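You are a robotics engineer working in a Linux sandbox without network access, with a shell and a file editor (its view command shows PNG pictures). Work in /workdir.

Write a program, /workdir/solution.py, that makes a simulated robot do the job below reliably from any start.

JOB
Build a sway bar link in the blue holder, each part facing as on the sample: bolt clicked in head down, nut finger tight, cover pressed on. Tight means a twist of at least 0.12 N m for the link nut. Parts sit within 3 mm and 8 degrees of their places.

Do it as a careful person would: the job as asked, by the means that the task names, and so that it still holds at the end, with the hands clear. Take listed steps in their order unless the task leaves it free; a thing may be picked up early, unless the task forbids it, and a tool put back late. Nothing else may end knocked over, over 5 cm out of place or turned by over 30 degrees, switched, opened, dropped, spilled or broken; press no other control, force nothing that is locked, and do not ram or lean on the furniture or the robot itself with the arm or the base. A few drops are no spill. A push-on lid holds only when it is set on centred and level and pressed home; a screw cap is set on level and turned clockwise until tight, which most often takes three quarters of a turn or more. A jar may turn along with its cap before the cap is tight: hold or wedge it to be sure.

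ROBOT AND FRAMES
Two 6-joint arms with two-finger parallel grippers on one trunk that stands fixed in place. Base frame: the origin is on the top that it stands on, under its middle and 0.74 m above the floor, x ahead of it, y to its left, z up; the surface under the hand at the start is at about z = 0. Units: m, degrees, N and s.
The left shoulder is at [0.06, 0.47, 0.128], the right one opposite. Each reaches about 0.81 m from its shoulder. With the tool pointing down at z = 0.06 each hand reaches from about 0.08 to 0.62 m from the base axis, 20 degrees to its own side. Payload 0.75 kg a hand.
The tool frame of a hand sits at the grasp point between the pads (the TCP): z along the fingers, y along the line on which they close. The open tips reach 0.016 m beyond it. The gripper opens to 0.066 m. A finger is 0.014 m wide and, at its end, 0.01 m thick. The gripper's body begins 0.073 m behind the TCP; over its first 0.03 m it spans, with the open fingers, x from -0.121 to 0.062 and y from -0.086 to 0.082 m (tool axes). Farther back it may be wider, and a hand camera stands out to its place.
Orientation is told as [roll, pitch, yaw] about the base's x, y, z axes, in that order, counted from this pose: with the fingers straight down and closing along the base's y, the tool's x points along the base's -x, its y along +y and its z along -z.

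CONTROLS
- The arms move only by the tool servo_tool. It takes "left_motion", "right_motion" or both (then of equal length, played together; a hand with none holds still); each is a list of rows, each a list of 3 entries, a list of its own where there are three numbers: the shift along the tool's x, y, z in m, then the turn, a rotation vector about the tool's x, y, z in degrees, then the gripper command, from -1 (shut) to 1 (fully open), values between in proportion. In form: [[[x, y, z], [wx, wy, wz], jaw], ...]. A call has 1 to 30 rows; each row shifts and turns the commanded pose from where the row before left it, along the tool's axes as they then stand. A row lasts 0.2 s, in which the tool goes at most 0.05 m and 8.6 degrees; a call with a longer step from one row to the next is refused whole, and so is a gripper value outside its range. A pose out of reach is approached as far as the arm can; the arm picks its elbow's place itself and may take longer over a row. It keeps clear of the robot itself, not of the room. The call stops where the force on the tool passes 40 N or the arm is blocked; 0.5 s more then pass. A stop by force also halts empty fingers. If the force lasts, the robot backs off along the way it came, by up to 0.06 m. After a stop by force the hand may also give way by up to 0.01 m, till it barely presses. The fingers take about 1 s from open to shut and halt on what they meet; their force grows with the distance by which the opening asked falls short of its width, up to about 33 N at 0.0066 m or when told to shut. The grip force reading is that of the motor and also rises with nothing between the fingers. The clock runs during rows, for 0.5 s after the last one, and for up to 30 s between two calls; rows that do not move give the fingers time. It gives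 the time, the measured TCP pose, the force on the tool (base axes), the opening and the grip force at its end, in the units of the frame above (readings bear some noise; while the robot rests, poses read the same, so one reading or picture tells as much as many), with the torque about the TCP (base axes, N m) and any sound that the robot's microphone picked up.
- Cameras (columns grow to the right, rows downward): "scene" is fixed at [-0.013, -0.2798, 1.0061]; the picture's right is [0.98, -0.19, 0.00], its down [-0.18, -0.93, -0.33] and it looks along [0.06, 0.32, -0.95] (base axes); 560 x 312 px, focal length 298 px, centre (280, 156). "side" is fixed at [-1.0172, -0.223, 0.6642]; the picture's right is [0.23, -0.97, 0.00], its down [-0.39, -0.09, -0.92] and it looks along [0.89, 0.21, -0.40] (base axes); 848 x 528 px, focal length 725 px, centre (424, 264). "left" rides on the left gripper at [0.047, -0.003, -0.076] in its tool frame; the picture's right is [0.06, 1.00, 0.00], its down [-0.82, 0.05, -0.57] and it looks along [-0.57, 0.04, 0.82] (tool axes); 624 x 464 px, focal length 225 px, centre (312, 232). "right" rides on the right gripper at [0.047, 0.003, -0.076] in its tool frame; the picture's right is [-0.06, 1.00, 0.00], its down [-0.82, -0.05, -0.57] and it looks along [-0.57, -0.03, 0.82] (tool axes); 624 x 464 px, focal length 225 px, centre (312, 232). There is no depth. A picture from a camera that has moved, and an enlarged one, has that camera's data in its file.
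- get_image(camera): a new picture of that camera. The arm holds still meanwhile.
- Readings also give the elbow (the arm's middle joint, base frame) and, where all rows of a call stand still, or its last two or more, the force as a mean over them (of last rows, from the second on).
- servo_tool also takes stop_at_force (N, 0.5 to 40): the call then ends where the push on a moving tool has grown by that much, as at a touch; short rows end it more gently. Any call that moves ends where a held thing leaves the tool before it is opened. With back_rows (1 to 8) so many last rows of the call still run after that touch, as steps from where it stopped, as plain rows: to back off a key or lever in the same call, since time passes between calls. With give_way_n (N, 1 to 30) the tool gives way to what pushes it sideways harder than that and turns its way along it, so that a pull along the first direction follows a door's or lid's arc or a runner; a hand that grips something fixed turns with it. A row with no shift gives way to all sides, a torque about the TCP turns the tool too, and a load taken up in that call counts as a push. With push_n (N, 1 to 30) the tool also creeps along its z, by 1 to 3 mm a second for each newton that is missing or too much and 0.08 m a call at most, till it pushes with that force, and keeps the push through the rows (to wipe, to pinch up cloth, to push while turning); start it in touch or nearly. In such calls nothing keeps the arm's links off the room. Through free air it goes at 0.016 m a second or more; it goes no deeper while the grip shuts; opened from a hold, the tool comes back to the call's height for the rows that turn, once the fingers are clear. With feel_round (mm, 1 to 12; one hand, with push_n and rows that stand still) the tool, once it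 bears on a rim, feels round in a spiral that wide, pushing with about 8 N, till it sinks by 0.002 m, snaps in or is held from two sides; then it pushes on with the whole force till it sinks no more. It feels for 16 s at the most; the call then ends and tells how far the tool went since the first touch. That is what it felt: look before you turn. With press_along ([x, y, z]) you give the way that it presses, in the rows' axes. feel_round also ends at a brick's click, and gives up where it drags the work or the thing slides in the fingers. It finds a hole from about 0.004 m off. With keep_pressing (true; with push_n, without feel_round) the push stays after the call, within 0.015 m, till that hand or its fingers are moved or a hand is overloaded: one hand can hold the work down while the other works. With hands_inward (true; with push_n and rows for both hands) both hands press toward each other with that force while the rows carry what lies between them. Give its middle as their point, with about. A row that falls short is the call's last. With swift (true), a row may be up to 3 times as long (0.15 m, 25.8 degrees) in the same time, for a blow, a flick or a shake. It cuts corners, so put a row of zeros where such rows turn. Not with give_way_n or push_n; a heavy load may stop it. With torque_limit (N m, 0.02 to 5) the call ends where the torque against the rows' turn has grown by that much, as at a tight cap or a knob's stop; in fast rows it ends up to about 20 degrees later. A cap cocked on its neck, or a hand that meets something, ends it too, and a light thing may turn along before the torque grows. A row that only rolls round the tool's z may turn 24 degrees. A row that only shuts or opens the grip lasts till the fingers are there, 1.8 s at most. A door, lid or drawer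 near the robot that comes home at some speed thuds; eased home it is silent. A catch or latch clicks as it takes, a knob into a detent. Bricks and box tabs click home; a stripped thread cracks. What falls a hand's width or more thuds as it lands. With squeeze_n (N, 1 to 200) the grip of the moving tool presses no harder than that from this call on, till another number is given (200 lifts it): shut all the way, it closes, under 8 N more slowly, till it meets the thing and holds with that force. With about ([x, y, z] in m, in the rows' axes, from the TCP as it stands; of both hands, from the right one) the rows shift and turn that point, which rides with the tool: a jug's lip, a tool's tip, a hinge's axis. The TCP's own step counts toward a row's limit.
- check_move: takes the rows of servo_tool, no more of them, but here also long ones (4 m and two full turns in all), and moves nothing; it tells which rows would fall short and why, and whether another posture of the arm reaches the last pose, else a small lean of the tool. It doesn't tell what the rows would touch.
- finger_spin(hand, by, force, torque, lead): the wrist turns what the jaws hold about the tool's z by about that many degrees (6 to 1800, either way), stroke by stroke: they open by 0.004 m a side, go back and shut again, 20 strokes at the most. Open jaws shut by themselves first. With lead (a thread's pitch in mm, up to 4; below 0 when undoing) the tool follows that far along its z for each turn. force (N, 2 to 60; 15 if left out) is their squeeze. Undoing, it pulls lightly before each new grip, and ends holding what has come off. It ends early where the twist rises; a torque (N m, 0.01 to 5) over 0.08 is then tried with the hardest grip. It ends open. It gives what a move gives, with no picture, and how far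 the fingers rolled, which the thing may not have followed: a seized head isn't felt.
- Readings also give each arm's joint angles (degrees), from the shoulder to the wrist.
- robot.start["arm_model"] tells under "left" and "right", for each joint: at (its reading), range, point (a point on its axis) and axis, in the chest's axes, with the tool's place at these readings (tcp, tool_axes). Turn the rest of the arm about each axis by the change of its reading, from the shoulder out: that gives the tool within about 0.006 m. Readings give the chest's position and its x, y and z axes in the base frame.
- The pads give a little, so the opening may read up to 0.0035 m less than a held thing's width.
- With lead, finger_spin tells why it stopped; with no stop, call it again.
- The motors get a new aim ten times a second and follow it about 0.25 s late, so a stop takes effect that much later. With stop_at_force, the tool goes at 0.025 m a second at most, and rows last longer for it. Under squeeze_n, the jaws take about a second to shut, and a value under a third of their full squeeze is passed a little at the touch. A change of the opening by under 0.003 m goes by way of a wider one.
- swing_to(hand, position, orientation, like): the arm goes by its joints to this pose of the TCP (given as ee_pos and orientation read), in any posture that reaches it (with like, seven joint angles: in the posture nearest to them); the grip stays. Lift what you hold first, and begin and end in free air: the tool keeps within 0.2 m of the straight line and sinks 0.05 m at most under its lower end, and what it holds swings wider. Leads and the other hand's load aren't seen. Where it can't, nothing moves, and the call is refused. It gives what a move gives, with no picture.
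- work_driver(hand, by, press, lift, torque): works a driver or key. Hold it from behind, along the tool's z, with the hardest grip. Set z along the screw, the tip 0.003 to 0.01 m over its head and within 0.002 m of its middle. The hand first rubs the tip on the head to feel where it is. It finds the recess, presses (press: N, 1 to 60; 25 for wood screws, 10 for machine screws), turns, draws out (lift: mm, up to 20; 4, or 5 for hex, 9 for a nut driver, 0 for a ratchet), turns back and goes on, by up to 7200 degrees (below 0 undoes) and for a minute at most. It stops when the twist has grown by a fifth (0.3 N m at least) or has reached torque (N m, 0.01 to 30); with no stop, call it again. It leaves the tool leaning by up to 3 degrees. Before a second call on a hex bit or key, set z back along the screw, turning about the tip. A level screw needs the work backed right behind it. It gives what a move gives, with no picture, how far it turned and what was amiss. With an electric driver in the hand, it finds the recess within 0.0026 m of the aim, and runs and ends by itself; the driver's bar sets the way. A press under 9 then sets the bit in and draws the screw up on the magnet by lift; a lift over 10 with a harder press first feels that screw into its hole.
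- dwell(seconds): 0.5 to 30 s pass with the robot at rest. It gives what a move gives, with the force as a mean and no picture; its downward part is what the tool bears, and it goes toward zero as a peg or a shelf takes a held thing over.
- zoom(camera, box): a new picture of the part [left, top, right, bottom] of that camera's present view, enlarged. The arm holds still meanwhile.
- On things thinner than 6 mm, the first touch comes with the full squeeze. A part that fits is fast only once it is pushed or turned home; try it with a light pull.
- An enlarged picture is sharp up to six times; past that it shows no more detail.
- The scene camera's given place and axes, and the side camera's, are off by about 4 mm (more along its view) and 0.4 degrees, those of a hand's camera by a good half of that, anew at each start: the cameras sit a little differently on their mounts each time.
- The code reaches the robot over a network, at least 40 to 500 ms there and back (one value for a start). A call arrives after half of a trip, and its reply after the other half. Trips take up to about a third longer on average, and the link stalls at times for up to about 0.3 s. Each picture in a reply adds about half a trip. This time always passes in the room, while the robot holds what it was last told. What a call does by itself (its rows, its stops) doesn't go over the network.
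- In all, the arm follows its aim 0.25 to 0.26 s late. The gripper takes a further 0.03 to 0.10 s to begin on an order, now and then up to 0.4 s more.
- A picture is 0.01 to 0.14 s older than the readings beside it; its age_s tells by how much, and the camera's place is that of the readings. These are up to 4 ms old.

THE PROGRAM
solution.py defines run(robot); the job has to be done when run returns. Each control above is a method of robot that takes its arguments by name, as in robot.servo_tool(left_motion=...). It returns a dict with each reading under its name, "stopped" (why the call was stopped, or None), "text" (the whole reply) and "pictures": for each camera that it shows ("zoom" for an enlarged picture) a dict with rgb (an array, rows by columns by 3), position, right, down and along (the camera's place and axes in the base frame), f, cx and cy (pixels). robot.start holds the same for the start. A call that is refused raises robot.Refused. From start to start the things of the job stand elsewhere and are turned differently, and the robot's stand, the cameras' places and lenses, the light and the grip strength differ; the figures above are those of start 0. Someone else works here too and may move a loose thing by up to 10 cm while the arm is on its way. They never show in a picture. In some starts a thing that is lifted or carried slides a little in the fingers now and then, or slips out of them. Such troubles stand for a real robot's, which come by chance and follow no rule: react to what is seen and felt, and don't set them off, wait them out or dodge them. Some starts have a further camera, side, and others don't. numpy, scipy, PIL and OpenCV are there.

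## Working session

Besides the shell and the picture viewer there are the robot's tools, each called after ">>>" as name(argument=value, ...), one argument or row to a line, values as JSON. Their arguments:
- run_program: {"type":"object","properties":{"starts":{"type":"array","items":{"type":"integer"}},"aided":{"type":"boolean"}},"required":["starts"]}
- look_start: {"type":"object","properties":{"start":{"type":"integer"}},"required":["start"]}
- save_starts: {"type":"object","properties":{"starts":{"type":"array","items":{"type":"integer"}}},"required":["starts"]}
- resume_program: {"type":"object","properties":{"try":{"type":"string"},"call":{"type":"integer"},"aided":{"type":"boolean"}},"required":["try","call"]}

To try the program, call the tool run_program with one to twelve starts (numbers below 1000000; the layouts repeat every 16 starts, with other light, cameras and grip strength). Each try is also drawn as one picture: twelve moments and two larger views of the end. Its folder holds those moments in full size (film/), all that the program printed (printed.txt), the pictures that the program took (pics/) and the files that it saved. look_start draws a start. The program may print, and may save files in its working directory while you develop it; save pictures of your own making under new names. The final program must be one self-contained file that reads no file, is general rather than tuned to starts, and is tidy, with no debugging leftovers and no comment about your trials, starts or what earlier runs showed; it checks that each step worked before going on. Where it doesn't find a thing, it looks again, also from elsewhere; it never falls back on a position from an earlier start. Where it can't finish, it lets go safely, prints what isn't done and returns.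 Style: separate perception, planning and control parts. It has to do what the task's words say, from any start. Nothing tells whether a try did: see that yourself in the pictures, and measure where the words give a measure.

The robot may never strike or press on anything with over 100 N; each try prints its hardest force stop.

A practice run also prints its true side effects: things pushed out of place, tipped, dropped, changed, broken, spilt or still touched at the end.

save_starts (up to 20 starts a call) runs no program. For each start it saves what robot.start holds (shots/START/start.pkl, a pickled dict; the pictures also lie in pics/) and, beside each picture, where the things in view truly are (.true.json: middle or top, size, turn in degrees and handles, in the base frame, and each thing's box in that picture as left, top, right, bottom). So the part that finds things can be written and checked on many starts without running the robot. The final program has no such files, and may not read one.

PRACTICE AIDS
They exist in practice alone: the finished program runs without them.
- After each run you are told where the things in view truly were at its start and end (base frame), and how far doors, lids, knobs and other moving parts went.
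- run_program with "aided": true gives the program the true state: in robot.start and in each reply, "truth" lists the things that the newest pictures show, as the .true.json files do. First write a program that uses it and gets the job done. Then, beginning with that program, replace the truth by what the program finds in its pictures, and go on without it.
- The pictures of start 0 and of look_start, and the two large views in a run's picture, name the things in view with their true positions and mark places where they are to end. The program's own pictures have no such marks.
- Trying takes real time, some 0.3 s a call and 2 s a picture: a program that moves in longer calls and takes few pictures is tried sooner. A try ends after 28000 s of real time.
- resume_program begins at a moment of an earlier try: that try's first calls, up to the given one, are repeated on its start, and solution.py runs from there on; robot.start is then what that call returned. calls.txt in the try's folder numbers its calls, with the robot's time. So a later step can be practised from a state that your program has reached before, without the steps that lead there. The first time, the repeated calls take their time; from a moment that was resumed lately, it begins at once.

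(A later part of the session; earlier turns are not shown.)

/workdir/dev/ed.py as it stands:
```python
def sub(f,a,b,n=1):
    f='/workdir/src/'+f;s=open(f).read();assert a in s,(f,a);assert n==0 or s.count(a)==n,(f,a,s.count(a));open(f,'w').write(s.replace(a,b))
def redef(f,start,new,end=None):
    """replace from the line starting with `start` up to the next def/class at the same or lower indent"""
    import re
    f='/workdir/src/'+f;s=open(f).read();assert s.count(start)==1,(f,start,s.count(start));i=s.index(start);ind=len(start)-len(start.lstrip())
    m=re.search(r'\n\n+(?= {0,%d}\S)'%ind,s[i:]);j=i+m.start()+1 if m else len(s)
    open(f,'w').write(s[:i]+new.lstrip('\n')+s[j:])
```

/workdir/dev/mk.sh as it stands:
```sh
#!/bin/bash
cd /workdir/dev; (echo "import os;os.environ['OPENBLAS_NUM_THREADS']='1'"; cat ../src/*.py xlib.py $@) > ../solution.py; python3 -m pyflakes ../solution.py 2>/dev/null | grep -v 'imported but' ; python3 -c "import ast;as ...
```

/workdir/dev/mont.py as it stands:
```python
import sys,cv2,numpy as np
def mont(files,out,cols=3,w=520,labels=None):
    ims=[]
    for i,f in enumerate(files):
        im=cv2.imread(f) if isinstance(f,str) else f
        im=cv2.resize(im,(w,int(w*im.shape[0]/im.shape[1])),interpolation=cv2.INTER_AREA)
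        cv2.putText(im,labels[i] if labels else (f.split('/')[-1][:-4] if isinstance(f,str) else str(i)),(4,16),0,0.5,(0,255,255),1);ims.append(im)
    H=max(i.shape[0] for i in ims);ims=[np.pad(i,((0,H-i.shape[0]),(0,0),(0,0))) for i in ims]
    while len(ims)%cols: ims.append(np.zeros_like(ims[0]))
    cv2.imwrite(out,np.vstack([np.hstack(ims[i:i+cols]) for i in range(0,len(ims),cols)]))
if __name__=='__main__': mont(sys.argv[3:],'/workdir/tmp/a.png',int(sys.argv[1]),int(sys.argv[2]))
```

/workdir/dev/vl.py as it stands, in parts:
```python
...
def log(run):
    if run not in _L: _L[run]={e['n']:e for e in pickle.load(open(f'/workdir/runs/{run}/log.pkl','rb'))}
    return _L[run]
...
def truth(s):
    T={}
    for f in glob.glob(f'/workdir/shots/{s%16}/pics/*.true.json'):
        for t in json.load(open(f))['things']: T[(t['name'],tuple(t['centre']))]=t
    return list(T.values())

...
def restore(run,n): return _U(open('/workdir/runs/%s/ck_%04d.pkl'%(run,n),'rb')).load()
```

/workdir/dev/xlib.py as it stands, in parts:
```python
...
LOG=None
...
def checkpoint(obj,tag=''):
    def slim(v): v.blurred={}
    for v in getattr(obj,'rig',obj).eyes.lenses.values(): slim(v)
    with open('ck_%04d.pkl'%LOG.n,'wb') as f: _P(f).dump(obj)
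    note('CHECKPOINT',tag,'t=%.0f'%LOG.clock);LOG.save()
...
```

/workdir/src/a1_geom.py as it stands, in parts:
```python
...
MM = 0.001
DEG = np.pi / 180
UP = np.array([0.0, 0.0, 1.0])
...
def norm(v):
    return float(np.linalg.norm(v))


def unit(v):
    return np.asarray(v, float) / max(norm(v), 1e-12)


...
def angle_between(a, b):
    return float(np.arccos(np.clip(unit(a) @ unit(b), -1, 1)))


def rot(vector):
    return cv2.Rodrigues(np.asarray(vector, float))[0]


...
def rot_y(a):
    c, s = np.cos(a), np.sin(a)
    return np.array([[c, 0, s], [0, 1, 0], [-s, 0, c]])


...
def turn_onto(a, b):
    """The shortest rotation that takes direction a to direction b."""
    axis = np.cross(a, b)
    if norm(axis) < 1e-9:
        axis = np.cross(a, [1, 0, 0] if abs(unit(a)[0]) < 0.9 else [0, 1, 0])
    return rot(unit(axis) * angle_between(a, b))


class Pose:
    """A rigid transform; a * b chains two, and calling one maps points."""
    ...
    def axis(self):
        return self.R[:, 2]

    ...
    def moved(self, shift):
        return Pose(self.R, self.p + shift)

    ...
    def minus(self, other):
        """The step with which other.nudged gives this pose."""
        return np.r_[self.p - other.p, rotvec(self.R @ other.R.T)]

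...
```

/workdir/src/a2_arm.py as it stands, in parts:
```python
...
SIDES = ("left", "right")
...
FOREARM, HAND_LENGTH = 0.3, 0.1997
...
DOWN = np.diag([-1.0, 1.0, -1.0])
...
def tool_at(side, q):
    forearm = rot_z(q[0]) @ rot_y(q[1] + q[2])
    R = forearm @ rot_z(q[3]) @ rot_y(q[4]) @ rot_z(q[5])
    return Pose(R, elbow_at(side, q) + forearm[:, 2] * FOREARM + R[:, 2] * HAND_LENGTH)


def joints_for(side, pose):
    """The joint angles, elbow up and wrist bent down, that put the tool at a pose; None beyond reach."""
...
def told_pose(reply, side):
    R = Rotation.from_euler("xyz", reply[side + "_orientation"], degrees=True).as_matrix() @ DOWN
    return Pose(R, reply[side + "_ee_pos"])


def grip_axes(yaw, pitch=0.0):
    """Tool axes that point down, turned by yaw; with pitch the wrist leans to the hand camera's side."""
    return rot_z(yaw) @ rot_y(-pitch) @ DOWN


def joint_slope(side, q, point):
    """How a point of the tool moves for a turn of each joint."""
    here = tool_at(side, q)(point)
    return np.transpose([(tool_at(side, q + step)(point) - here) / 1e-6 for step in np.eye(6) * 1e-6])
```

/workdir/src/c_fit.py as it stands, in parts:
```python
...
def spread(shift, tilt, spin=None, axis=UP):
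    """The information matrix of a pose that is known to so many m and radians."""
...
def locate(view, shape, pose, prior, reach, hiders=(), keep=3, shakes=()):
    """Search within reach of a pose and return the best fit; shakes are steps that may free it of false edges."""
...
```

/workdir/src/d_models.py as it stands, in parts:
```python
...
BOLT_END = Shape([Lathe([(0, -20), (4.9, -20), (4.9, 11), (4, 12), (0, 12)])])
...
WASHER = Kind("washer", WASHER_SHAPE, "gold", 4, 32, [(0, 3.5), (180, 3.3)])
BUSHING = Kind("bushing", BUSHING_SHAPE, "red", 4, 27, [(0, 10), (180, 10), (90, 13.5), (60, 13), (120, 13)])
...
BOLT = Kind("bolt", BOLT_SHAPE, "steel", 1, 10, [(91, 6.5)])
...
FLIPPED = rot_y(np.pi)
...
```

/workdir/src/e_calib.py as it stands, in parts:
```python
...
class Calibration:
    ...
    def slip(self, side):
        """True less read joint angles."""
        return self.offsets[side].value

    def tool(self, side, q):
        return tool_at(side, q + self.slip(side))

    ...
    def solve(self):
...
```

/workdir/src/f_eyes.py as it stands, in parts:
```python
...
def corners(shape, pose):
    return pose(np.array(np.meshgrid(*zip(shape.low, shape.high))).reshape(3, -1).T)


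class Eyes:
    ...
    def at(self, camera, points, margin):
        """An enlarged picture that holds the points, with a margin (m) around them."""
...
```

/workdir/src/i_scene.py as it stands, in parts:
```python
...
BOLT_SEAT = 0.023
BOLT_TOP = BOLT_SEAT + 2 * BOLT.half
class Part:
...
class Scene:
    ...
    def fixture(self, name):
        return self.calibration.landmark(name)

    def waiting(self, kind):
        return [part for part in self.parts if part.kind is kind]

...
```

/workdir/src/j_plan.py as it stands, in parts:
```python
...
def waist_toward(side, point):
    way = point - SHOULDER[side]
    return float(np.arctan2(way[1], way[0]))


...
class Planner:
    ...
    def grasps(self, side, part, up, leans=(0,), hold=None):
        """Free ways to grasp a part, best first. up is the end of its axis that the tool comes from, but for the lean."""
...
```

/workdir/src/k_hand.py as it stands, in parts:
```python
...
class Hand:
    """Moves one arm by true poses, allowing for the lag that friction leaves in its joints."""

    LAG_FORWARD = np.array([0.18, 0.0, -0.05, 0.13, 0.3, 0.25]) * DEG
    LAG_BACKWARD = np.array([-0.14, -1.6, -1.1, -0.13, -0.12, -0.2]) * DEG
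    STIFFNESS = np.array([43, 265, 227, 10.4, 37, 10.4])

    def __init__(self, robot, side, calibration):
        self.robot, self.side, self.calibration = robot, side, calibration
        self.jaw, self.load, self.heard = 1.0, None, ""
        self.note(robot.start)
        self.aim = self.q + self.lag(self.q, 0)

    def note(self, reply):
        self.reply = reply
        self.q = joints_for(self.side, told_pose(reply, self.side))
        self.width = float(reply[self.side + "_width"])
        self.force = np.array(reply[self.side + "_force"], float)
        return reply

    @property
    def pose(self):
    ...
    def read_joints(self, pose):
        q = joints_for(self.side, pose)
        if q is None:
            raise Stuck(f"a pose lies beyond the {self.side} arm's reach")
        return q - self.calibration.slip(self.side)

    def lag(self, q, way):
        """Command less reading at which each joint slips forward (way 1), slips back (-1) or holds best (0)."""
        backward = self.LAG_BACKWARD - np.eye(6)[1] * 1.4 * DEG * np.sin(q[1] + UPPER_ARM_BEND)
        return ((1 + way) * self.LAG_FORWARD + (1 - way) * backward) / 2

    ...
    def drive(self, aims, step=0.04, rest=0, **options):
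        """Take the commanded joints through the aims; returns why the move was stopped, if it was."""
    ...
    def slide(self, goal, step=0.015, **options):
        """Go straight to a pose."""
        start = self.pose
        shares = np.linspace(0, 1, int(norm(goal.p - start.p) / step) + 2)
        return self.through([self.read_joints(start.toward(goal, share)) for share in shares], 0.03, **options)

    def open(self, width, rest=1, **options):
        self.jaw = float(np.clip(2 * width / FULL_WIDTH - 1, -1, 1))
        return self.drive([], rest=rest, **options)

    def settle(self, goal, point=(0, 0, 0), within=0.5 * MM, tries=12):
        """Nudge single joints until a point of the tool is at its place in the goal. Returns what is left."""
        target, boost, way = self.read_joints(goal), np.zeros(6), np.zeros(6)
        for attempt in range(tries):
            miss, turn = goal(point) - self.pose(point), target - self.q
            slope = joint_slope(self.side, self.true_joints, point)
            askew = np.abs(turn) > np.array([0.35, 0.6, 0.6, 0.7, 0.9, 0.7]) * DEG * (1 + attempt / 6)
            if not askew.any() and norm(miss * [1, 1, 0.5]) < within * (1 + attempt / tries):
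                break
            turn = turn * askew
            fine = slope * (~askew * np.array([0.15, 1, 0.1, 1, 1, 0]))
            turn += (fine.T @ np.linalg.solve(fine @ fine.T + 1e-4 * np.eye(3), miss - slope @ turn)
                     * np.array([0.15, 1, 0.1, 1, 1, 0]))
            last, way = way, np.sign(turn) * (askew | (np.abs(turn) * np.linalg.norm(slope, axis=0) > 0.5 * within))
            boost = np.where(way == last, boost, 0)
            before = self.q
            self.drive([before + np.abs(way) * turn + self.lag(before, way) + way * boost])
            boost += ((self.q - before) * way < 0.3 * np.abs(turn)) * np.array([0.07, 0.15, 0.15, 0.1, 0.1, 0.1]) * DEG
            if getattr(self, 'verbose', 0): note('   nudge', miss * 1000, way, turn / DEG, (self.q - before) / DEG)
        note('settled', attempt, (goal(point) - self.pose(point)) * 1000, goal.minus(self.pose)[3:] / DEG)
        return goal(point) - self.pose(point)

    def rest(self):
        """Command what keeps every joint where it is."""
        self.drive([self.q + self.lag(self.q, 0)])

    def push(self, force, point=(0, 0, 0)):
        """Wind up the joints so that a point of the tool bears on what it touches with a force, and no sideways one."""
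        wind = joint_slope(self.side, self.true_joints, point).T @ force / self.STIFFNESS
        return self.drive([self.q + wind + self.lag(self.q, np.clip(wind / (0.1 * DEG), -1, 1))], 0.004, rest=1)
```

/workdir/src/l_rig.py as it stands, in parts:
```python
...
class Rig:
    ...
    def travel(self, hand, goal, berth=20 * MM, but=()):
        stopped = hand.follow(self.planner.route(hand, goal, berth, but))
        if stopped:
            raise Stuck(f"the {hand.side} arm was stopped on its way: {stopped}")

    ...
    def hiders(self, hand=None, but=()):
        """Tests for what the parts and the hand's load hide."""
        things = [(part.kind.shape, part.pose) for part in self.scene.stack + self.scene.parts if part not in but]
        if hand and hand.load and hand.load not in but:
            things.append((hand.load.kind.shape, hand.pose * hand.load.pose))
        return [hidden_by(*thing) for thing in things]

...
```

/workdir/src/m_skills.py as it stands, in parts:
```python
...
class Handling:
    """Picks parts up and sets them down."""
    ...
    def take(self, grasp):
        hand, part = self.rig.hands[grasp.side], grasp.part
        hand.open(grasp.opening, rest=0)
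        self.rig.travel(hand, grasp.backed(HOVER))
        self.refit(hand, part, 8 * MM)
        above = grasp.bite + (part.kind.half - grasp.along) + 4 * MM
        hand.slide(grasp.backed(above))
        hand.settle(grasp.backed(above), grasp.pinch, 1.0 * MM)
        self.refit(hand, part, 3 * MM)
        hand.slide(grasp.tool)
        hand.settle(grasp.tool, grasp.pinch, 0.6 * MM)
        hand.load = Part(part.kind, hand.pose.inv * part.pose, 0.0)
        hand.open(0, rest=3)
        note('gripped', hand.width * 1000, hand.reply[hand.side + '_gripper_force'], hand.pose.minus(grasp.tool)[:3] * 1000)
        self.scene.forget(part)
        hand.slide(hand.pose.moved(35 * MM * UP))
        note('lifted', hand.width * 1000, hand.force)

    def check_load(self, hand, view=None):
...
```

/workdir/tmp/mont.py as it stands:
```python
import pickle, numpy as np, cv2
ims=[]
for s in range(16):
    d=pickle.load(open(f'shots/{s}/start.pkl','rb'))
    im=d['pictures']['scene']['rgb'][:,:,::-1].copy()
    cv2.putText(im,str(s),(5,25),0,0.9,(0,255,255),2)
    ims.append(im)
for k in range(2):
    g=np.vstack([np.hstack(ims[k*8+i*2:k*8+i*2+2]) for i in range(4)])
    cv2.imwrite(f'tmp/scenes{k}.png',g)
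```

View /workdir/tmp/a.png

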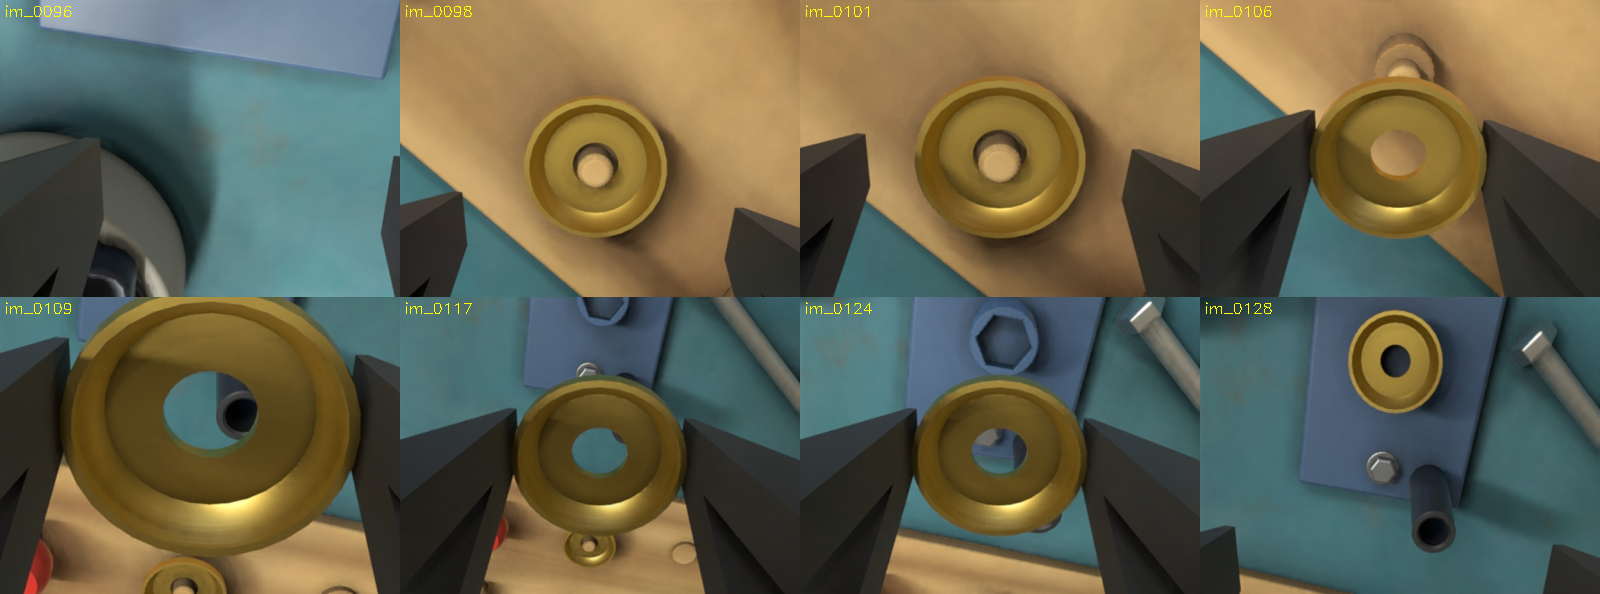

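```bash
cd /workdir/dev; cat > e1.py <<'EOF'
from ed import *
redef('k_hand.py','    def settle(','''
    def raised(self, goal, height, point=(0, 0, 0)):
        """The pose from which the shoulder alone lowers a point of the tool by a height into the goal."""
        q = self.read_joints(goal) + self.calibration.slip(self.side)
        return tool_at(self.side, q + np.eye(6)[1] * height / joint_slope(self.side, q, point)[2, 1])

    def settle(self, goal, point=(0, 0, 0), within=0.5 * MM, slack=2 * MM, tries=14):
        """Nudge single joints until a point of the tool is at its place in the goal, or within slack of it on the
        shoulder's arc. Returns whether it is."""
        target, boost, way = self.read_joints(goal), np.zeros(6), np.zeros(6)
        for attempt in range(tries):
            miss, ease = goal(point) - self.pose(point), 1 + attempt / tries
            slope = joint_slope(self.side, self.true_joints, point)
            turn = np.zeros(6)
            turn[[1, 3, 4]] = np.linalg.solve(slope[:, [1, 3, 4]], miss)
            lean = angle_between(tool_at(self.side, self.true_joints + turn).axis, goal.axis)
            aside = norm(slope[:2, 3:5] @ turn[3:5])
            spin = (goal.minus(self.pose)[3:]) @ goal.axis
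            if aside < within * ease and abs(miss[2]) < slack * ease and lean < 1.5 * DEG * ease and abs(spin) < 2 * DEG:
                note('settled', attempt, miss * 1000, round(aside * 1000, 2), goal.minus(self.pose)[3:] / DEG)
                return True
            if lean > 1.3 * DEG * ease:
                turn = target - self.q
            turn[5] = spin * (abs(spin) > 1.2 * DEG)
            worth = np.abs(turn) * np.r_[np.linalg.norm(slope, axis=0)[:5], 1]
            last, way = way, np.sign(turn) * (worth > np.array([1, 0.7 * slack / within, 1, 0.5, 0.5, 0]) * within)
            boost = np.where(way == last, boost, 0)
            before = self.q
            self.drive([before + np.abs(way) * turn + self.lag(before, way) + way * boost])
            boost += ((self.q - before) * way < 0.3 * np.abs(turn)) * np.array([0.07, 0.15, 0.15, 0.1, 0.1, 0.1]) * DEG
            if getattr(self, 'verbose', 0): note('   nudge', miss * 1000, way, turn / DEG, (self.q - before) / DEG)
        note('UNSETTLED', (goal(point) - self.pose(point)) * 1000, goal.minus(self.pose)[3:] / DEG)
        return False
''')
redef('k_hand.py','    def push(','''
    def sink(self, depth, point=(0, 0, 0)):
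        """Lower a point of the tool by the shoulder alone; what stops it is pressed by about 1 N for each mm left."""
        shoulder = np.eye(6)[1]
        turn = -depth / joint_slope(self.side, self.true_joints, point)[2, 1]
        return self.drive([self.q + turn * shoulder + self.lag(self.q, np.sign(depth) * shoulder)], 0.004, rest=1)

    def push(self, force, point=(0, 0, 0)):
        """Wind up the joints so that a point of the tool bears on what it touches with a force, and no sideways one."""
        wind = joint_slope(self.side, self.true_joints, point).T @ force / self.STIFFNESS
        return self.drive([self.q + wind + self.lag(self.q, np.clip(wind / (0.1 * DEG), -1, 1))], 0.004, rest=1)
''')
sub('k_hand.py','LAG_FORWARD = np.array([0.18, 0.0,','LAG_FORWARD = np.array([0.18, -0.15,')
sub('k_hand.py','''self.jaw, self.load, self.heard = 1.0, None, ""''','''self.jaw, self.load, self.sounds = 1.0, None, []''')
sub('k_hand.py','''        self.force = np.array(reply[self.side + "_force"], float)
''','''        self.force = np.array(reply[self.side + "_force"], float)
        self.sounds += [line[6:].strip() for line in reply["text"].splitlines() if line.startswith("heard:")]
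        if 'heard:' in reply['text']: note('HEARD', self.sounds[-1])
''')
sub('m_skills.py',"hand.settle(grasp.tool, grasp.pinch, 0.6 * MM)","hand.settle(grasp.tool, grasp.pinch, 0.7 * MM, 0.8 * MM)")
EOF
python3 e1.py
cat > x10.py <<'EOF'
import re
def heard(h): return [l for l in h.reply['text'].split('\n') if not re.match(r'(left|right|chest|clock)',l)]
def st(h,tag,pt=(0,0,0)):
    note(tag,(h.pose(pt)-HP.p)*1000,'F',h.force,'w %.1f'%(h.width*1000),'t %.1f'%LOG.clock,h.reply['stopped'],heard(h))
def see_tip(rig,h,tip,sz=3*MM):
    pose=Pose(None,tip-0.012*UP);v=rig.eyes.at(h.side,corners(BOLT_END,pose),5*MM)
    f=locate(v,BOLT_END,pose,spread((3*MM,3*MM,sz),1*DEG,20*DEG),4*MM,rig.hiders(h,rig.scene.stack[:1]),keep=2)
    new=f.pose([0,0,0.012]);note('tip',round(f.score,2),f.count,(new-HP.p)*1000,f.pose.axis/DEG,'ray',unit(new-v.pose.p));return new,v.pose.p
def mount(rig,H,h,facing,seat):
    sc=rig.scene;tip=HP.p+BOLT_TOP*UP;yaw=waist_toward(h.side,tip);half=h.load.kind.half
    def goal(up,off=0):
        R=grip_axes(yaw);a=R@h.load.pose.axis;R=turn_onto(a*np.sign(a[2]),UP)@R
        return Pose(R,tip+(up+half)*UP-off*R[:,0]-R@h.load.pose.p)
    rig.travel(h,goal(0.010,0.045),10*MM);H.check_load(h);t1,e1=see_tip(rig,h,tip);tip=t1
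    h.slide(goal(0.008,0.022));t2,e2=see_tip(rig,h,tip)
    A=[np.eye(3)-np.outer(unit(t-e),unit(t-e)) for t,e in((t1,e1),(t2,e2))];t3=np.linalg.solve(A[0]+A[1],A[0]@t1+A[1]@t2);note('triangulated',(t3-HP.p)*1000)
    tip=np.r_[t3[:2],(t3[2]+t2[2])/2]
    pt=h.load.pose.p+h.load.pose.axis*np.sign(h.load.pose.axis[2])*half
    hover=h.raised(goal(0),0.0045,pt)
    h.slide(h.raised(goal(0),0.007,pt));h.settle(hover,pt,0.35*MM);st(h,'above',pt)
    for k in range(3):
        h.sink(max(h.pose(pt)[2]-tip[2],0)+0.005,pt);st(h,'sink',pt)
        if h.pose(pt)[2]<tip[2]-0.009: break
    H.check_load(h)
    assert h.pose(pt)[2]<tip[2]-0.007
    low=max(seat+0.005-half-BOLT_TOP,-0.063-pt[2])
    for z in np.linspace(h.pose(pt)[2]-tip[2],low,4)[1:]: h.slide(goal(z));st(h,'down',pt)
    kind=h.load.kind;h.open(0.05,rest=3);st(h,'open',pt);h.load=None
    h.slide(Pose(h.pose.R,goal0:=np.r_[h.pose.p[:2],BOLT_TOP+0.025]));st(h,'up')
    pose=Pose(FLIPPED if facing<0 else None,HP.p+seat*UP);v=rig.eyes.at(h.side,corners(kind.shape,pose),0.015)
    f=locate(v,kind.shape,pose,spread((1*MM,1*MM,4*MM),3*DEG,20*DEG),4*MM,rig.hiders(h),keep=2);note('seated',round(f.score,2),(f.pose.p-pose.p)*1000,f.pose.axis/DEG)
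    sc.stack.append(Part(kind,pose,1*MM));checkpoint(rig,'mounted '+kind.name)
def main(robot):
    global HP
    rig=restore('013_start29',89);sc=rig.scene;H=Handling(rig);h=rig.hands['left'];HP=sc.fixture('holder');pt=h.load.pose([0,0,-.082])
    for x in rig.hands.values(): x.sounds=[];x.verbose=1
    for k in range(5):
        h.sink((0.008,0.005,0.006,0.008,0.01)[k],pt);st(h,'sink',pt)
        if 'snap' in h.sounds: break
    h.rest();h.open(0.035,rest=3);st(h,'open',pt);h.load=None
    h.slide(h.pose.moved(0.035*UP))
    sc.stack.append(Part(BOLT,Pose(None,HP.p+(BOLT_SEAT+BOLT.half)*UP),1*MM));tip=see_tip(rig,h,HP.p+BOLT_TOP*UP)
    checkpoint(rig,'bolt in')
    for kind,peg,facing,seat in ((WASHER,('bolt board',1),1,32.9),(BUSHING,None,1,41.2),(BUSHING,('bolt board',0),-1,61.2),(WASHER,('bolt board',2),-1,69.5)):
        w=max([p for p in sc.waiting(kind) if p.peg==peg],key=lambda p:p.pose.p[1])
        if peg is None: w.pose=Pose(None,np.r_[w.pose.p[:2],0.01])
        g=rig.planner.grasps('left',w,UP)[0];note(g.cost,g.gap,g.tool.p,g.tool.yaw/DEG)
        H.take(g);H.check_load(h);checkpoint(rig,'held')
        mount(rig,H,h,facing,seat*MM)
EOF
./mk.sh x10.py
```

```text
(no output)
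```

>>> resume_program(
  try="013_start29",
  call=89,
)

```text
start 29: the program ran to its end; ended at 189 s after 4 calls; force stops 0; side effects: none; picture: runs/015_start29/film.png
truly, at the start (base frame, m): dished washer middle [0.233, 0.13, 0.023], turned -92.0 degrees; red bushing middle [0.256, 0.005, 0.01], turned -126.0 degrees; red bushing middle [0.072, -0.188, 0.029], turned -95.0 degrees; dished washer middle [0.196, -0.263, 0.018], turned -95.0 degrees; black spacer middle [0.14, -0.095, 0.036], turned 139.0 degrees; dished washer middle [0.137, -0.193, 0.023], turned -95.0 degrees; red bushing middle [0.092, -0.344, 0.01], turned -20.0 degrees; red bushing middle [0.298, 0.128, 0.029], turned -92.0 degrees; dished washer middle [0.17, 0.197, 0.018], turned -92.0 degrees; long link bolt middle [0.3, 0.193, 0.091], turned -92.0 degrees; link nut middle [0.067, -0.253, 0.023], turned -95.0 degrees; yellow nut cover middle [0.203, 0.028, 0.009], turned 169.0 degrees; sample link middle [0.34, -0.14, 0.094], turned -90.0 degrees; sample sign middle [0.34, -0.265, 0.023], turned -90.0 degrees; washer fluid jug middle [0.54, -0.52, 0.135], turned -82.0 degrees; bolt board middle [0.234, 0.165, 0.017], turned -92.0 degrees
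truly, at the end (base frame, m): dished washer middle [0.233, 0.129, 0.023], turned -92.0 degrees; red bushing middle [0.256, 0.005, 0.01], turned -126.0 degrees; red bushing middle [0.072, -0.188, 0.029], turned -95.0 degrees; dished washer middle [0.196, -0.263, 0.018], turned -95.0 degrees; black spacer middle [0.14, -0.095, 0.036], turned 139.0 degrees; dished washer middle [0.137, -0.193, 0.023], turned -95.0 degrees; red bushing middle [0.092, -0.344, 0.01], turned -20.0 degrees; red bushing middle [0.298, 0.127, 0.029], turned -92.0 degrees; dished washer middle [0.171, 0.197, 0.018], turned -92.0 degrees; long link bolt middle [0.12, -0.05, 0.104], turned 146.0 degrees; link nut middle [0.067, -0.253, 0.023], turned -95.0 degrees; yellow nut cover middle [0.203, 0.028, 0.009], turned 169.0 degrees; nut board middle [0.134, -0.228, 0.013], turned -95.0 degrees; sample link middle [0.34, -0.14, 0.094], turned -90.0 degrees; bolt board middle [0.234, 0.164, 0.017], turned -92.0 degrees; washer fluid jug middle [0.54, -0.52, 0.135], turned -82.0 degrees
e "solution.py", line 1817, in main
    h.slide(h.pose.moved(0.035*UP))
    ~~~~~~~^^^^^^^^^^^^^^^^^^^^^^^^
  File "solution.py", line 1541, in slide
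    return self.through([self.read_joints(start.toward(goal, share)) for share in shares], 0.03, **options)
                         ~~~~~~~~~~~~~~~~^^^^^^^^^^^^^^^^^^^^^^^^^^^
  File "solution.py", line 1482, in read_joints
    raise Stuck(f"a pose lies beyond the {self.side} arm's reach")
<run_path>.Stuck: a pose lies beyond the left arm's reach
```

```bash
cd /workdir; grep -v nudge runs/015_start29/notes.txt; ls runs/015_start29 | grep im_ | tr '\n' ' '
```

```text
[90] sink [-1.5  -0.86 22.14] F [-3.2 25.5 -6.2] w 8.3 t 183.4 None []
[91] HEARD snap
[91] sink [-1.55 -0.13 21.06] F [-2.4 26.3 -4.3] w 8.3 t 185.0 None ['heard: snap']
[93] open [-2.34  0.98 21.27] F [-1.  12.5 -5.2] w 35.6 t 188.9 None []
[93] Traceback (most recent call last):
  File "solution.py", line 1774, in run
    try: main(L)
         ~~~~^^^
  File "solution.py", line 1817, in main
    h.slide(h.pose.moved(0.035*UP))
    ~~~~~~~^^^^^^^^^^^^^^^^^^^^^^^^
  File "solution.py", line 1541, in slide
    return self.through([self.read_joints(start.toward(goal, share)) for share in shares], 0.03, **options)
                         ~~~~~~~~~~~~~~~~^^^^^^^^^^^^^^^^^^^^^^^^^^^
  File "solution.py", line 1482, in read_joints
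    raise Stuck(f"a pose lies beyond the {self.side} arm's reach")
<run_path>.Stuck: a pose lies beyond the left arm's reach
```

```bash
cd /workdir/dev; python3 - <<'EOF'
s=open('x10.py').read()
s=s.replace("""    rig.travel(h,goal(0.010,0.045),10*MM);H.check_load(h);t1,e1=see_tip(rig,h,tip);tip=t1
    h.slide(goal(0.008,0.022));t2,e2=see_tip(rig,h,tip)
""","""    def swung(T,a):
        W=Pose(None,(0,0,-HAND_LENGTH));return T*W*Pose(rot_y(-a*DEG))*W.inv
    rig.travel(h,swung(goal(0.006,0.02),14),10*MM);H.check_load(h);t1,e1=see_tip(rig,h,tip);tip=t1
    h.slide(swung(goal(0.006),6));t2,e2=see_tip(rig,h,tip)
""")
s=s.replace("h.slide(h.pose.moved(0.035*UP))","h.slide(h.pose.moved(0.025*UP))").replace("grasps('left',w,UP)","grasps('left',w,UP,(10*DEG,))")
open('x10.py','w').write(s)
EOF
./mk.sh x10.py; cat > g23.py <<'EOF'
from vl import *
for s in range(16):
    T=truth(s);print(s,{t['name'].split()[-1]:t['centre'][:2] for t in T if t['name'] in('link nut','long link bolt','black spacer','yellow nut cover')})
EOF
python3 g23.py; grep -h "holder" ../runs/006_start*/notes.txt | head -12
```

```text
0 {'spacer': [0.097, -0.028], 'bolt': [0.101, 0.205], 'nut': [0.034, -0.319], 'cover': [0.074, -0.344]}
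1 {'spacer': [0.151, -0.088], 'bolt': [0.121, -0.248], 'nut': [0.148, 0.229], 'cover': [0.222, 0.051]}
2 {'spacer': [0.201, 0.361], 'bolt': [0.286, 0.263], 'nut': [0.027, -0.225], 'cover': [0.149, 0.029]}
3 {'spacer': [-0.003, -0.195], 'bolt': [0.12, -0.2], 'nut': [0.244, 0.257], 'cover': [0.031, 0.301]}
4 {'spacer': [0.272, -0.338], 'bolt': [0.105, -0.26], 'nut': [0.148, 0.2], 'cover': [0.104, -0.034]}
5 {'spacer': [0.2, -0.063], 'bolt': [0.237, 0.154], 'nut': [0.044, -0.278], 'cover': [0.246, -0.066]}
6 {'spacer': [0.133, 0.02], 'bolt': [0.194, 0.333], 'nut': [0.094, -0.139], 'cover': [-0.022, -0.108]}
7 {'spacer': [0.215, -0.086], 'bolt': [0.231, 0.211], 'nut': [0.026, -0.307], 'cover': [0.115, -0.155]}
8 {'spacer': [0.282, 0.077], 'bolt': [0.119, 0.266], 'nut': [0.057, -0.221], 'cover': [0.289, -0.134]}
9 {'spacer': [0.219, -0.094], 'bolt': [0.149, 0.233], 'nut': [0.01, -0.231], 'cover': [0.254, -0.148]}
10 {'spacer': [0.194, 0.039], 'bolt': [0.291, 0.259], 'nut': [0.1, -0.205], 'cover': [0.211, -0.012]}
11 {'spacer': [0.122, 0.062], 'bolt': [0.146, 0.211], 'nut': [0.098, -0.278], 'cover': [0.014, -0.312]}
12 {'spacer': [0.056, 0.061], 'bolt': [0.113, 0.258], 'nut': [0.093, -0.218], 'cover': [0.329, 0.107]}
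13 {'spacer': [0.14, -0.095], 'bolt': [0.3, 0.193], 'nut': [0.067, -0.253], 'cover': [0.203, 0.028]}
14 {'spacer': [0.14, -0.015], 'bolt': [0.277, 0.278], 'nut': [0.005, -0.229], 'cover': [0.222, -0.174]}
15 {'spacer': [0.05, 0.343], 'bolt': [0.253, 0.315], 'nut': [-0.02, -0.164], 'cover': [-0.02, -0.27]}
```

>>> resume_program(
  try="013_start29",
  call=89,
)

```text
start 29: the program ran to its end; ended at 229 s after 28 calls; force stops 0; side effects: link washer is still touched; picture: runs/016_start29/film.png
truly, at the start (base frame, m): dished washer middle [0.233, 0.13, 0.023], turned -92.0 degrees; red bushing middle [0.256, 0.005, 0.01], turned -126.0 degrees; red bushing middle [0.072, -0.188, 0.029], turned -95.0 degrees; dished washer middle [0.196, -0.263, 0.018], turned -95.0 degrees; black spacer middle [0.14, -0.095, 0.036], turned 139.0 degrees; dished washer middle [0.137, -0.193, 0.023], turned -95.0 degrees; red bushing middle [0.092, -0.344, 0.01], turned -20.0 degrees; red bushing middle [0.298, 0.128, 0.029], turned -92.0 degrees; dished washer middle [0.17, 0.197, 0.018], turned -92.0 degrees; long link bolt middle [0.3, 0.193, 0.091], turned -92.0 degrees; link nut middle [0.067, -0.253, 0.023], turned -95.0 degrees; yellow nut cover middle [0.203, 0.028, 0.009], turned 169.0 degrees; sample link middle [0.34, -0.14, 0.094], turned -90.0 degrees; sample sign middle [0.34, -0.265, 0.023], turned -90.0 degrees; washer fluid jug middle [0.54, -0.52, 0.135], turned -82.0 degrees; bolt board middle [0.234, 0.165, 0.017], turned -92.0 degrees
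truly, at the end (base frame, m): dished washer middle [0.12, -0.051, 0.182], turned -116.0 degrees; red bushing middle [0.256, 0.005, 0.01], turned -126.0 degrees; red bushing middle [0.072, -0.188, 0.029], turned -95.0 degrees; dished washer middle [0.196, -0.263, 0.018], turned -95.0 degrees; black spacer middle [0.14, -0.095, 0.036], turned 139.0 degrees; dished washer middle [0.137, -0.193, 0.023], turned -95.0 degrees; red bushing middle [0.092, -0.344, 0.01], turned -20.0 degrees; red bushing middle [0.298, 0.127, 0.029], turned -92.0 degrees; dished washer middle [0.171, 0.197, 0.018], turned -92.0 degrees; long link bolt middle [0.12, -0.05, 0.104], turned 146.0 degrees; link nut middle [0.067, -0.253, 0.023], turned -95.0 degrees; yellow nut cover middle [0.203, 0.028, 0.009], turned 169.0 degrees; nut board middle [0.134, -0.228, 0.013], turned -95.0 degrees; sample link middle [0.34, -0.14, 0.094], turned -90.0 degrees; bolt board middle [0.234, 0.164, 0.017], turned -92.0 degrees; washer fluid jug middle [0.54, -0.52, 0.135], turned -82.0 degrees
Traceback (most recent call last):
  File "solution.py", line 1774, in run
    try: main(L)
         ~~~~^^^
  File "solution.py", line 1827, in main
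    mount(rig,H,h,facing,seat*MM)
    ~~~~~^^^^^^^^^^^^^^^^^^^^^^^^
  File "solution.py", line 1803, in mount
    assert h.pose(pt)[2]<tip[2]-0.007
           ^^^^^^^^^^^^^^^^^^^^^^^^^^
AssertionError
```

```bash
cd /workdir; grep -v nudge runs/016_start29/notes.txt; ls runs/016_start29 | grep im_ | tr '\n' ' '
```

```text
[90] sink [-1.6  -0.36 22.14] F [-3.  23.5 -4.6] w 8.3 t 183.4 None []
[91] HEARD snap
[91] sink [-1.85  0.67 21.06] F [-2.5 26.3 -3.7] w 8.3 t 185.0 None ['heard: snap']
[93] open [-2.3   1.3  21.37] F [-1.  12.5 -5.4] w 34.6 t 188.9 None []
[95] tip 0.68 300 [ -1.01   0.62 187.03] [ 0.32  0.11 57.29] ray [-0.39 -0.01 -0.92]
[95] CHECKPOINT bolt in t=191
[95] 0.6627296054872212 0.006428379142162632 [0.23 0.13 0.03] 120.00000000000001
[97] refit washer 0.67 [-0.46 -0.5   4.02 -0.15  0.14 -0.  ] [231.83 130.78  26.52]
[99] settled 1 [ 0.28  0.25 -0.49] 0.36 [-0.71  0.37  0.21]
[100] refit washer 0.64 [ 0.36 -0.31 -0.59  0.11 -0.   -0.  ] [232.19 130.47  25.93]
[104] settled 3 [ 0.02 -0.09 -0.27] 0.16 [-0.85 -0.76 -0.13]
[105] gripped 31.7 33.0 [-0.37 -0.48  0.27]
[106] lifted 31.7 [ 0.5 -1.  -8.7]
[107] load 0.6 [ 0.06  0.04  0.45  0.12  0.11 -0.02] [ 2.02  0.02 11.43] [ -8.99   0.03 -56.59]
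[107] CHECKPOINT held t=212
[109] load 0.62 [ 0.06 -0.02 -0.09  0.34  0.15 -0.05] [ 2.08 -0.01 11.33] [ -9.14   0.38 -56.56]
[110] tip 0.0 0 [  0.   0. 187.] [ 0.   0.  57.3] ray [ 0.05 -0.05 -1.  ]
[112] tip 0.44 342 [ -0.12   0.28 188.5 ] [-0.43  1.98 57.26] ray [ 0.08 -0.46 -0.89]
[112] triangulated [ -0.06   0.05 188.06]
[113] settled 0 [ 0.16 -0.25 -0.4 ] 0.25 [-0.03  0.14  0.3 ]
[113] above [ -0.29   0.84 193.18] F [  0.6 -13.1   0.6] w 31.7 t 222.8 None []
[114] sink [ -0.46   0.86 185.49] F [-2.  19.7 -2.7] w 31.7 t 225.5 None []
[115] sink [ -0.36   0.79 184.49] F [0.6 1.2 7.6] w 31.7 t 227.0 None []
[116] sink [ -0.37   0.84 183.39] F [-1.3  9.3  2.4] w 31.7 t 228.4 None []
[117] load 0.57 [ 0.01  0.01  0.   -0.24  0.2   0.04] [ 2.1   0.   11.34] [ -9.34   0.13 -56.53]
[117] Traceback (most recent call last):
  File "solution.py", line 1774, in run
    try: main(L)
         ~~~~^^^
  File "solution.py", line 1827, in main
    mount(rig,H,h,facing,seat*MM)
    ~~~~~^^^^^^^^^^^^^^^^^^^^^^^^
  File "solution.py", line 1803, in mount
    assert h.pose(pt)[2]<tip[2]-0.007
           ^^^^^^^^^^^^^^^^^^^^^^^^^^
AssertionError

im_0095.png im_0097.png im_0100.png im_0107.png im_0109.png im_0110.png im_0112.png im_0117.png 
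```

```bash
cd /workdir/runs/016_start29;  python3 ../../dev/mont.py 3 520 im_0095.png im_0107.png im_0109.png im_0110.png im_0112.png im_0117.png
```

```text
(no output)
```

View /workdir/tmp/a.png

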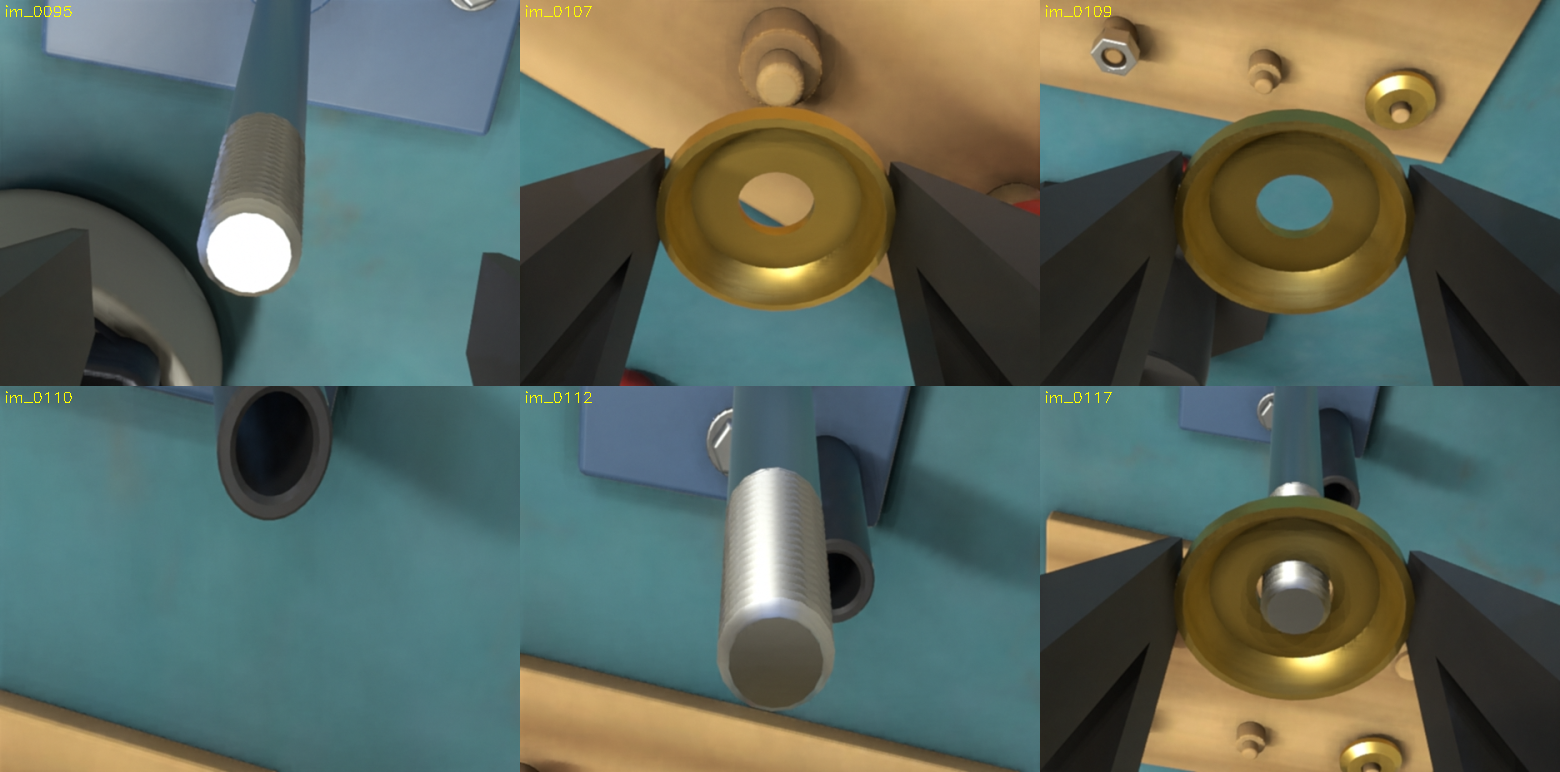

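```bash
cd /workdir/dev; cat > lags.py <<'EOF'
from vl import *
def collect(run,ck=None):
    rows=[];L=log(run);rig=restore(*ck) if ck else None
    aim={s:(tool_at(s,rig.hands[s].aim) if rig else None) for s in SIDES};last={s:(rig.hands[s].q if rig else None) for s in SIDES}
    for n,e in L.items():
        r=e['r'];a=e['args']
        if e['fn']=='swing_to':
            aim[a['hand']]=Pose(Rotation.from_euler('xyz',a['orientation'],degrees=True).as_matrix()@DOWN,a['position'])
        if e['fn']=='finger_spin' or r.get('stopped') or 'push_n' in a:
            for s in SIDES:
                if s+'_motion' in a or a.get('hand')==s: aim[s]=None
        for s in SIDES:
            if s+'_ee_pos' not in r: continue
            q=joints_for(s,told_pose(r,s))
            if e['fn']=='servo_tool' and s+'_motion' in a and aim[s] is not None:
                A=[joints_for(s,aim[s])]
                for m in a[s+'_motion']: aim[s]=aim[s]*Pose(rot(np.array(m[1])*DEG),m[0]);A.append(joints_for(s,aim[s]))
                if A[-1] is not None and last[s] is not None: rows.append(dict(run=run,n=n,side=s,q=q,dq=q-last[s],lag=A[-1]-q,A=A,rows=len(a[s+'_motion']),w=r[s+'_width'],tag=e['tag']))
            last[s]=q
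    return rows
EOF
cat > g24.py <<'EOF'
from lags import *
R=collect('012_start29',('011_start29',47))+collect('013_start29',('012_start29',61))+collect('016_start29',('013_start29',89))+collect('011_start29')+collect('011_start32')
for r in R:
    if abs(r['dq'][1])>0.03*DEG and r['rows']<8: print(r['run'][:3],r['n'],r['rows'],'q',r['q'][1:3]/DEG,'dq',r['dq'][[1,2,4]]/DEG,'lag',r['lag'][[1,2,4]]/DEG)
EOF
OPENBLAS_NUM_THREADS=1 python3 g24.py; cat x5.py x6.py | head -60
```

```text
012 50 3 q [ 2.86 93.12] dq [ 1.02  2.98 -3.81] lag [-0.31  0.35 -0.37]
012 51 1 q [ 2.82 93.15] dq [-0.04  0.04  0.41] lag [-0.93 -0.61  0.2 ]
012 53 3 q [ 3.5  96.53] dq [ 0.68  3.37 -4.55] lag [-0.25  0.81 -0.79]
012 54 1 q [ 3.58 96.69] dq [ 0.08  0.17 -0.25] lag [-2.28  0.64 -0.53]
012 55 1 q [ 3.68 96.66] dq [ 0.1  -0.03  0.53] lag [ 0.11 -0.54  0.3 ]
012 56 3 q [ 4.11 96.26] dq [ 0.43 -0.4   0.38] lag [-0.31 -0.14 -0.08]
012 57 4 q [ 3.52 90.38] dq [-0.59 -5.88  6.67] lag [-2.18 -0.93  0.16]
013 68 3 q [37.94 39.51] dq [-1.95  6.57 -3.91] lag [-2.73 -0.7   0.18]
013 69 1 q [37.84 38.34] dq [-0.1  -1.17  0.67] lag [-2.63 -0.58 -0.06]
013 70 1 q [38.08 38.59] dq [ 0.25  0.25 -0.25] lag [ 0.08 -0.82  0.34]
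013 71 1 q [38.02 39.37] dq [-0.06  0.78 -0.23] lag [-2.66 -1.36  0.6 ]
013 72 1 q [37.58 39.75] dq [-0.43  0.38 -0.86] lag [-2.66 -0.96  0.53]
013 73 1 q [37.62 39.61] dq [ 0.04 -0.14  0.2 ] lag [-2.9  -0.43  0.49]
013 74 1 q [37.44 39.67] dq [-0.18  0.06  0.22] lag [-2.8  -0.64  0.36]
013 78 1 q [39.07 38.03] dq [ 1.62 -1.64  0.59] lag [-1.3   1.06 -0.77]
013 80 1 q [37.88 39.96] dq [-1.18  1.86 -0.98] lag [-2.82 -0.42  0.14]
013 81 1 q [37.98 39.47] dq [ 0.1  -0.49  0.59] lag [-3.19 -0.08 -0.19]
013 82 1 q [37.89 39.13] dq [-0.09 -0.34 -0.26] lag [-2.97 -0.23 -0.02]
013 83 1 q [38.4  39.16] dq [0.51 0.04 0.27] lag [-0.33 -0.61  0.37]
013 84 1 q [38.1  39.51] dq [-0.29  0.35  0.04] lag [-2.72 -0.92  0.31]
013 85 1 q [37.95 39.65] dq [-0.15  0.14 -0.58] lag [-2.76 -0.71  0.24]
013 86 1 q [37.83 39.78] dq [-0.12  0.13 -0.12] lag [-2.71 -0.71  0.68]
013 87 1 q [37.78 39.78] dq [-0.05 -0.    0.06] lag [-2.73 -0.57  0.63]
013 88 1 q [37.83 39.31] dq [ 0.06 -0.47  1.01] lag [-2.79 -0.1  -0.28]
013 89 1 q [38.36 39.11] dq [ 0.52 -0.2  -0.53] lag [-0.39 -0.38 -0.06]
013 90 4 q [38.99 39.26] dq [ 0.64  0.15 -0.09] lag [-0.41 -0.05  0.16]
013 92 3 q [39.11 39.29] dq [ 0.13 -0.23  0.2 ] lag [ 0.32  0.47 -0.24]
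013 94 2 q [38.94 39.6 ] dq [-0.17  0.31 -0.24] lag [ 0.62 -0.07  0.19]
013 96 2 q [38.63 40.18] dq [-0.31  0.58 -0.46] lag [ 0.99 -0.19  0.36]
013 97 3 q [38.49 40.41] dq [-0.13  0.23 -0.2 ] lag [1.03 0.3  0.08]
013 101 3 q [38.62 40.19] dq [ 0.12 -0.22  0.19] lag [ 1.57  1.27 -0.42]
013 103 3 q [38.68 40.17] dq [ 0.09 -0.12  0.32] lag [ 2.4   1.67 -0.63]
013 107 6 q [39.32 39.13] dq [ 0.07 -0.86  0.19] lag [-3.08 -0.46  0.06]
013 108 4 q [38.73 38.95] dq [-0.59 -0.18 -0.03] lag [-2.77 -1.36  0.33]
013 110 3 q [38.78 40.  ] dq [0.05 0.   0.04] lag [-1.39 -1.62  0.79]
013 112 6 q [42.98 26.31] dq [  4.2  -13.69   9.29] lag [-0.08 -0.95  0.43]
016 90 4 q [39.29 38.77] dq [ 0.94 -0.35  0.11] lag [-0.21 -0.23 -0.02]
016 91 3 q [39.79 38.09] dq [ 0.5  -0.68  0.58] lag [-0.1   0.1  -0.49]
016 92 1 q [40.08 37.57] dq [ 0.29 -0.52  0.43] lag [-1.71 -0.06 -0.34]
016 94 5 q [44.02 25.27] dq [  3.97 -12.29   8.12] lag [-0.27 -0.93  0.45]
016 98 3 q [  7.01 117.32] dq [ 3.57  1.21 -5.25] lag [ 0.13  0.1  -0.19]
016 99 1 q [  7.5  117.01] dq [ 0.49 -0.31  0.66] lag [-0.26 -0.27 -0.18]
016 101 2 q [  9.15 117.48] dq [ 1.65  0.47 -2.79] lag [-0.    0.33 -0.45]
016 102 1 q [  9.39 117.29] dq [ 0.24 -0.19  0.54] lag [-0.03 -0.38  0.02]
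016 104 1 q [  9.8  116.91] dq [ 0.4  -0.24  0.54] lag [-0.1  -0.33 -0.13]
016 106 4 q [  6.14 113.78] dq [-3.69 -3.09  6.48] lag [-2.05 -0.8   0.34]
016 111 5 q [28.61 53.77] dq [-6.01 11.38  2.74] lag [-2.84  0.17  0.22]
016 113 3 q [27.53 55.19] dq [-1.08  1.43  4.95] lag [-2.69 -0.06  0.25]
016 115 3 q [28.67 54.83] dq [ 0.09  0.03 -0.02] lag [ 0.31 -0.6   0.11]
016 116 2 q [28.83 54.77] dq [ 0.16 -0.07  0.11] lag [ 0.24 -0.51 -0.02]
def main(robot):
    rig=restore('007_start29',38);sc=rig.scene;h=rig.hands['right'];rng=np.random.default_rng(1)
    # settle tests
    H=sc.fixture('holder').p
    for k,(p,yaw) in enumerate([(H+[0,0,0.2],60),(H+[0.015,0.005,0.21],60),(H+[0,0,0.195],60),(H+[0.001,0,0.195],60),(H+[0,0.001,0.195],60),((0.137,-0.193,0.09),90),((0.137,-0.193,0.06),90)]):
        g=Pose(grip_axes(yaw*DEG),p)
        if k in (0,5): rig.travel(h,g.moved(10*MM*UP))
        h.trace=[];m=h.settle(g,within=0.3*MM)
        for t in h.trace: note(k,t[0]*1000,t[1]/DEG,t[2]/DEG)
        if k in (2,6):
            for d in (4,8,12):
                g2=g.moved(-d*MM*UP);h.drive([h.read_joints(g2)+h.lag],0.003,rest=1);note('  down',d,h.pose.minus(g2)*np.repeat([1000,1/DEG],3))
    n=0
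    while n<34:
        name=['holder','nut board'][(n//6)%2];P=sc.fixture(name).p
        z=rng.uniform(0.09,0.22) if name=='holder' else rng.uniform(0.15,0.28)
        yaw=waist_toward('right',P)+rng.uniform(-120,120)*DEG;pitch=rng.choice([0,0,0,25,-25,45])*DEG
        R=grip_axes(yaw,pitch);way=R@unit([-0.15,0,1]);pos=P+way*z/way[2]+np.r_[rng.normal(size=2)*0.02,0]
        g=Pose(R,pos)
        if rig.planner.space('right').gap([g])<0.025: continue
        try: rig.travel(h,g)
        except Stuck as e: note(e);continue
        n+=1;robot.tag=name;rig.sight_fixture(h,name)
    note(robot.check_move(right_motion=[[[0,0,0.01],[0,0,0],1]]))
    checkpoint(rig)
def main(robot):
    rig=restore('007_start29',38);sc=rig.scene;h=rig.hands['right']
    H=sc.fixture('holder').p
    g=Pose(grip_axes(60*DEG),H+[0,0,0.2]);rig.travel(h,g);q0=h.q.copy();a0=h.aim.copy();p0=h.pose
    def rep(t): note(t,'cmd',(h.aim-a0)/DEG,'read',(h.q-q0)/DEG,'xyz',(h.pose.p-p0.p)*1000,'F',h.force)
    note(h.aim/DEG,h.q/DEG)
    for i in range(6): h.drive([],rest=1);rep('still')
    for i in range(3): h.drive([],rest=10);rep('still10')
    for i in range(2): h.note(robot.dwell(seconds=2));rep('dwell')
    for j,st in ((0,0.07),(1,0.1),(2,0.1)):
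        for sg,n in ((1,10),(-1,14 if j==0 else 0)):
            for i in range(n): h.drive([h.aim+np.eye(6)[j]*sg*st*DEG]);rep('j%d'%j)
    for i in range(14):
        T=tool_at('right',h.aim);h.drive([joints_for('right',T.moved(-1*MM*UP))]);rep('down')
    for i in range(6):
        T=tool_at('right',h.aim);h.drive([joints_for('right',T.moved(-4*MM*UP))],0.001);rep('down4slow')
    for i in range(4):
        T=tool_at('right',h.aim);h.drive([joints_for('right',T.moved(-4*MM*UP))],0.01);rep('down4fast')
```

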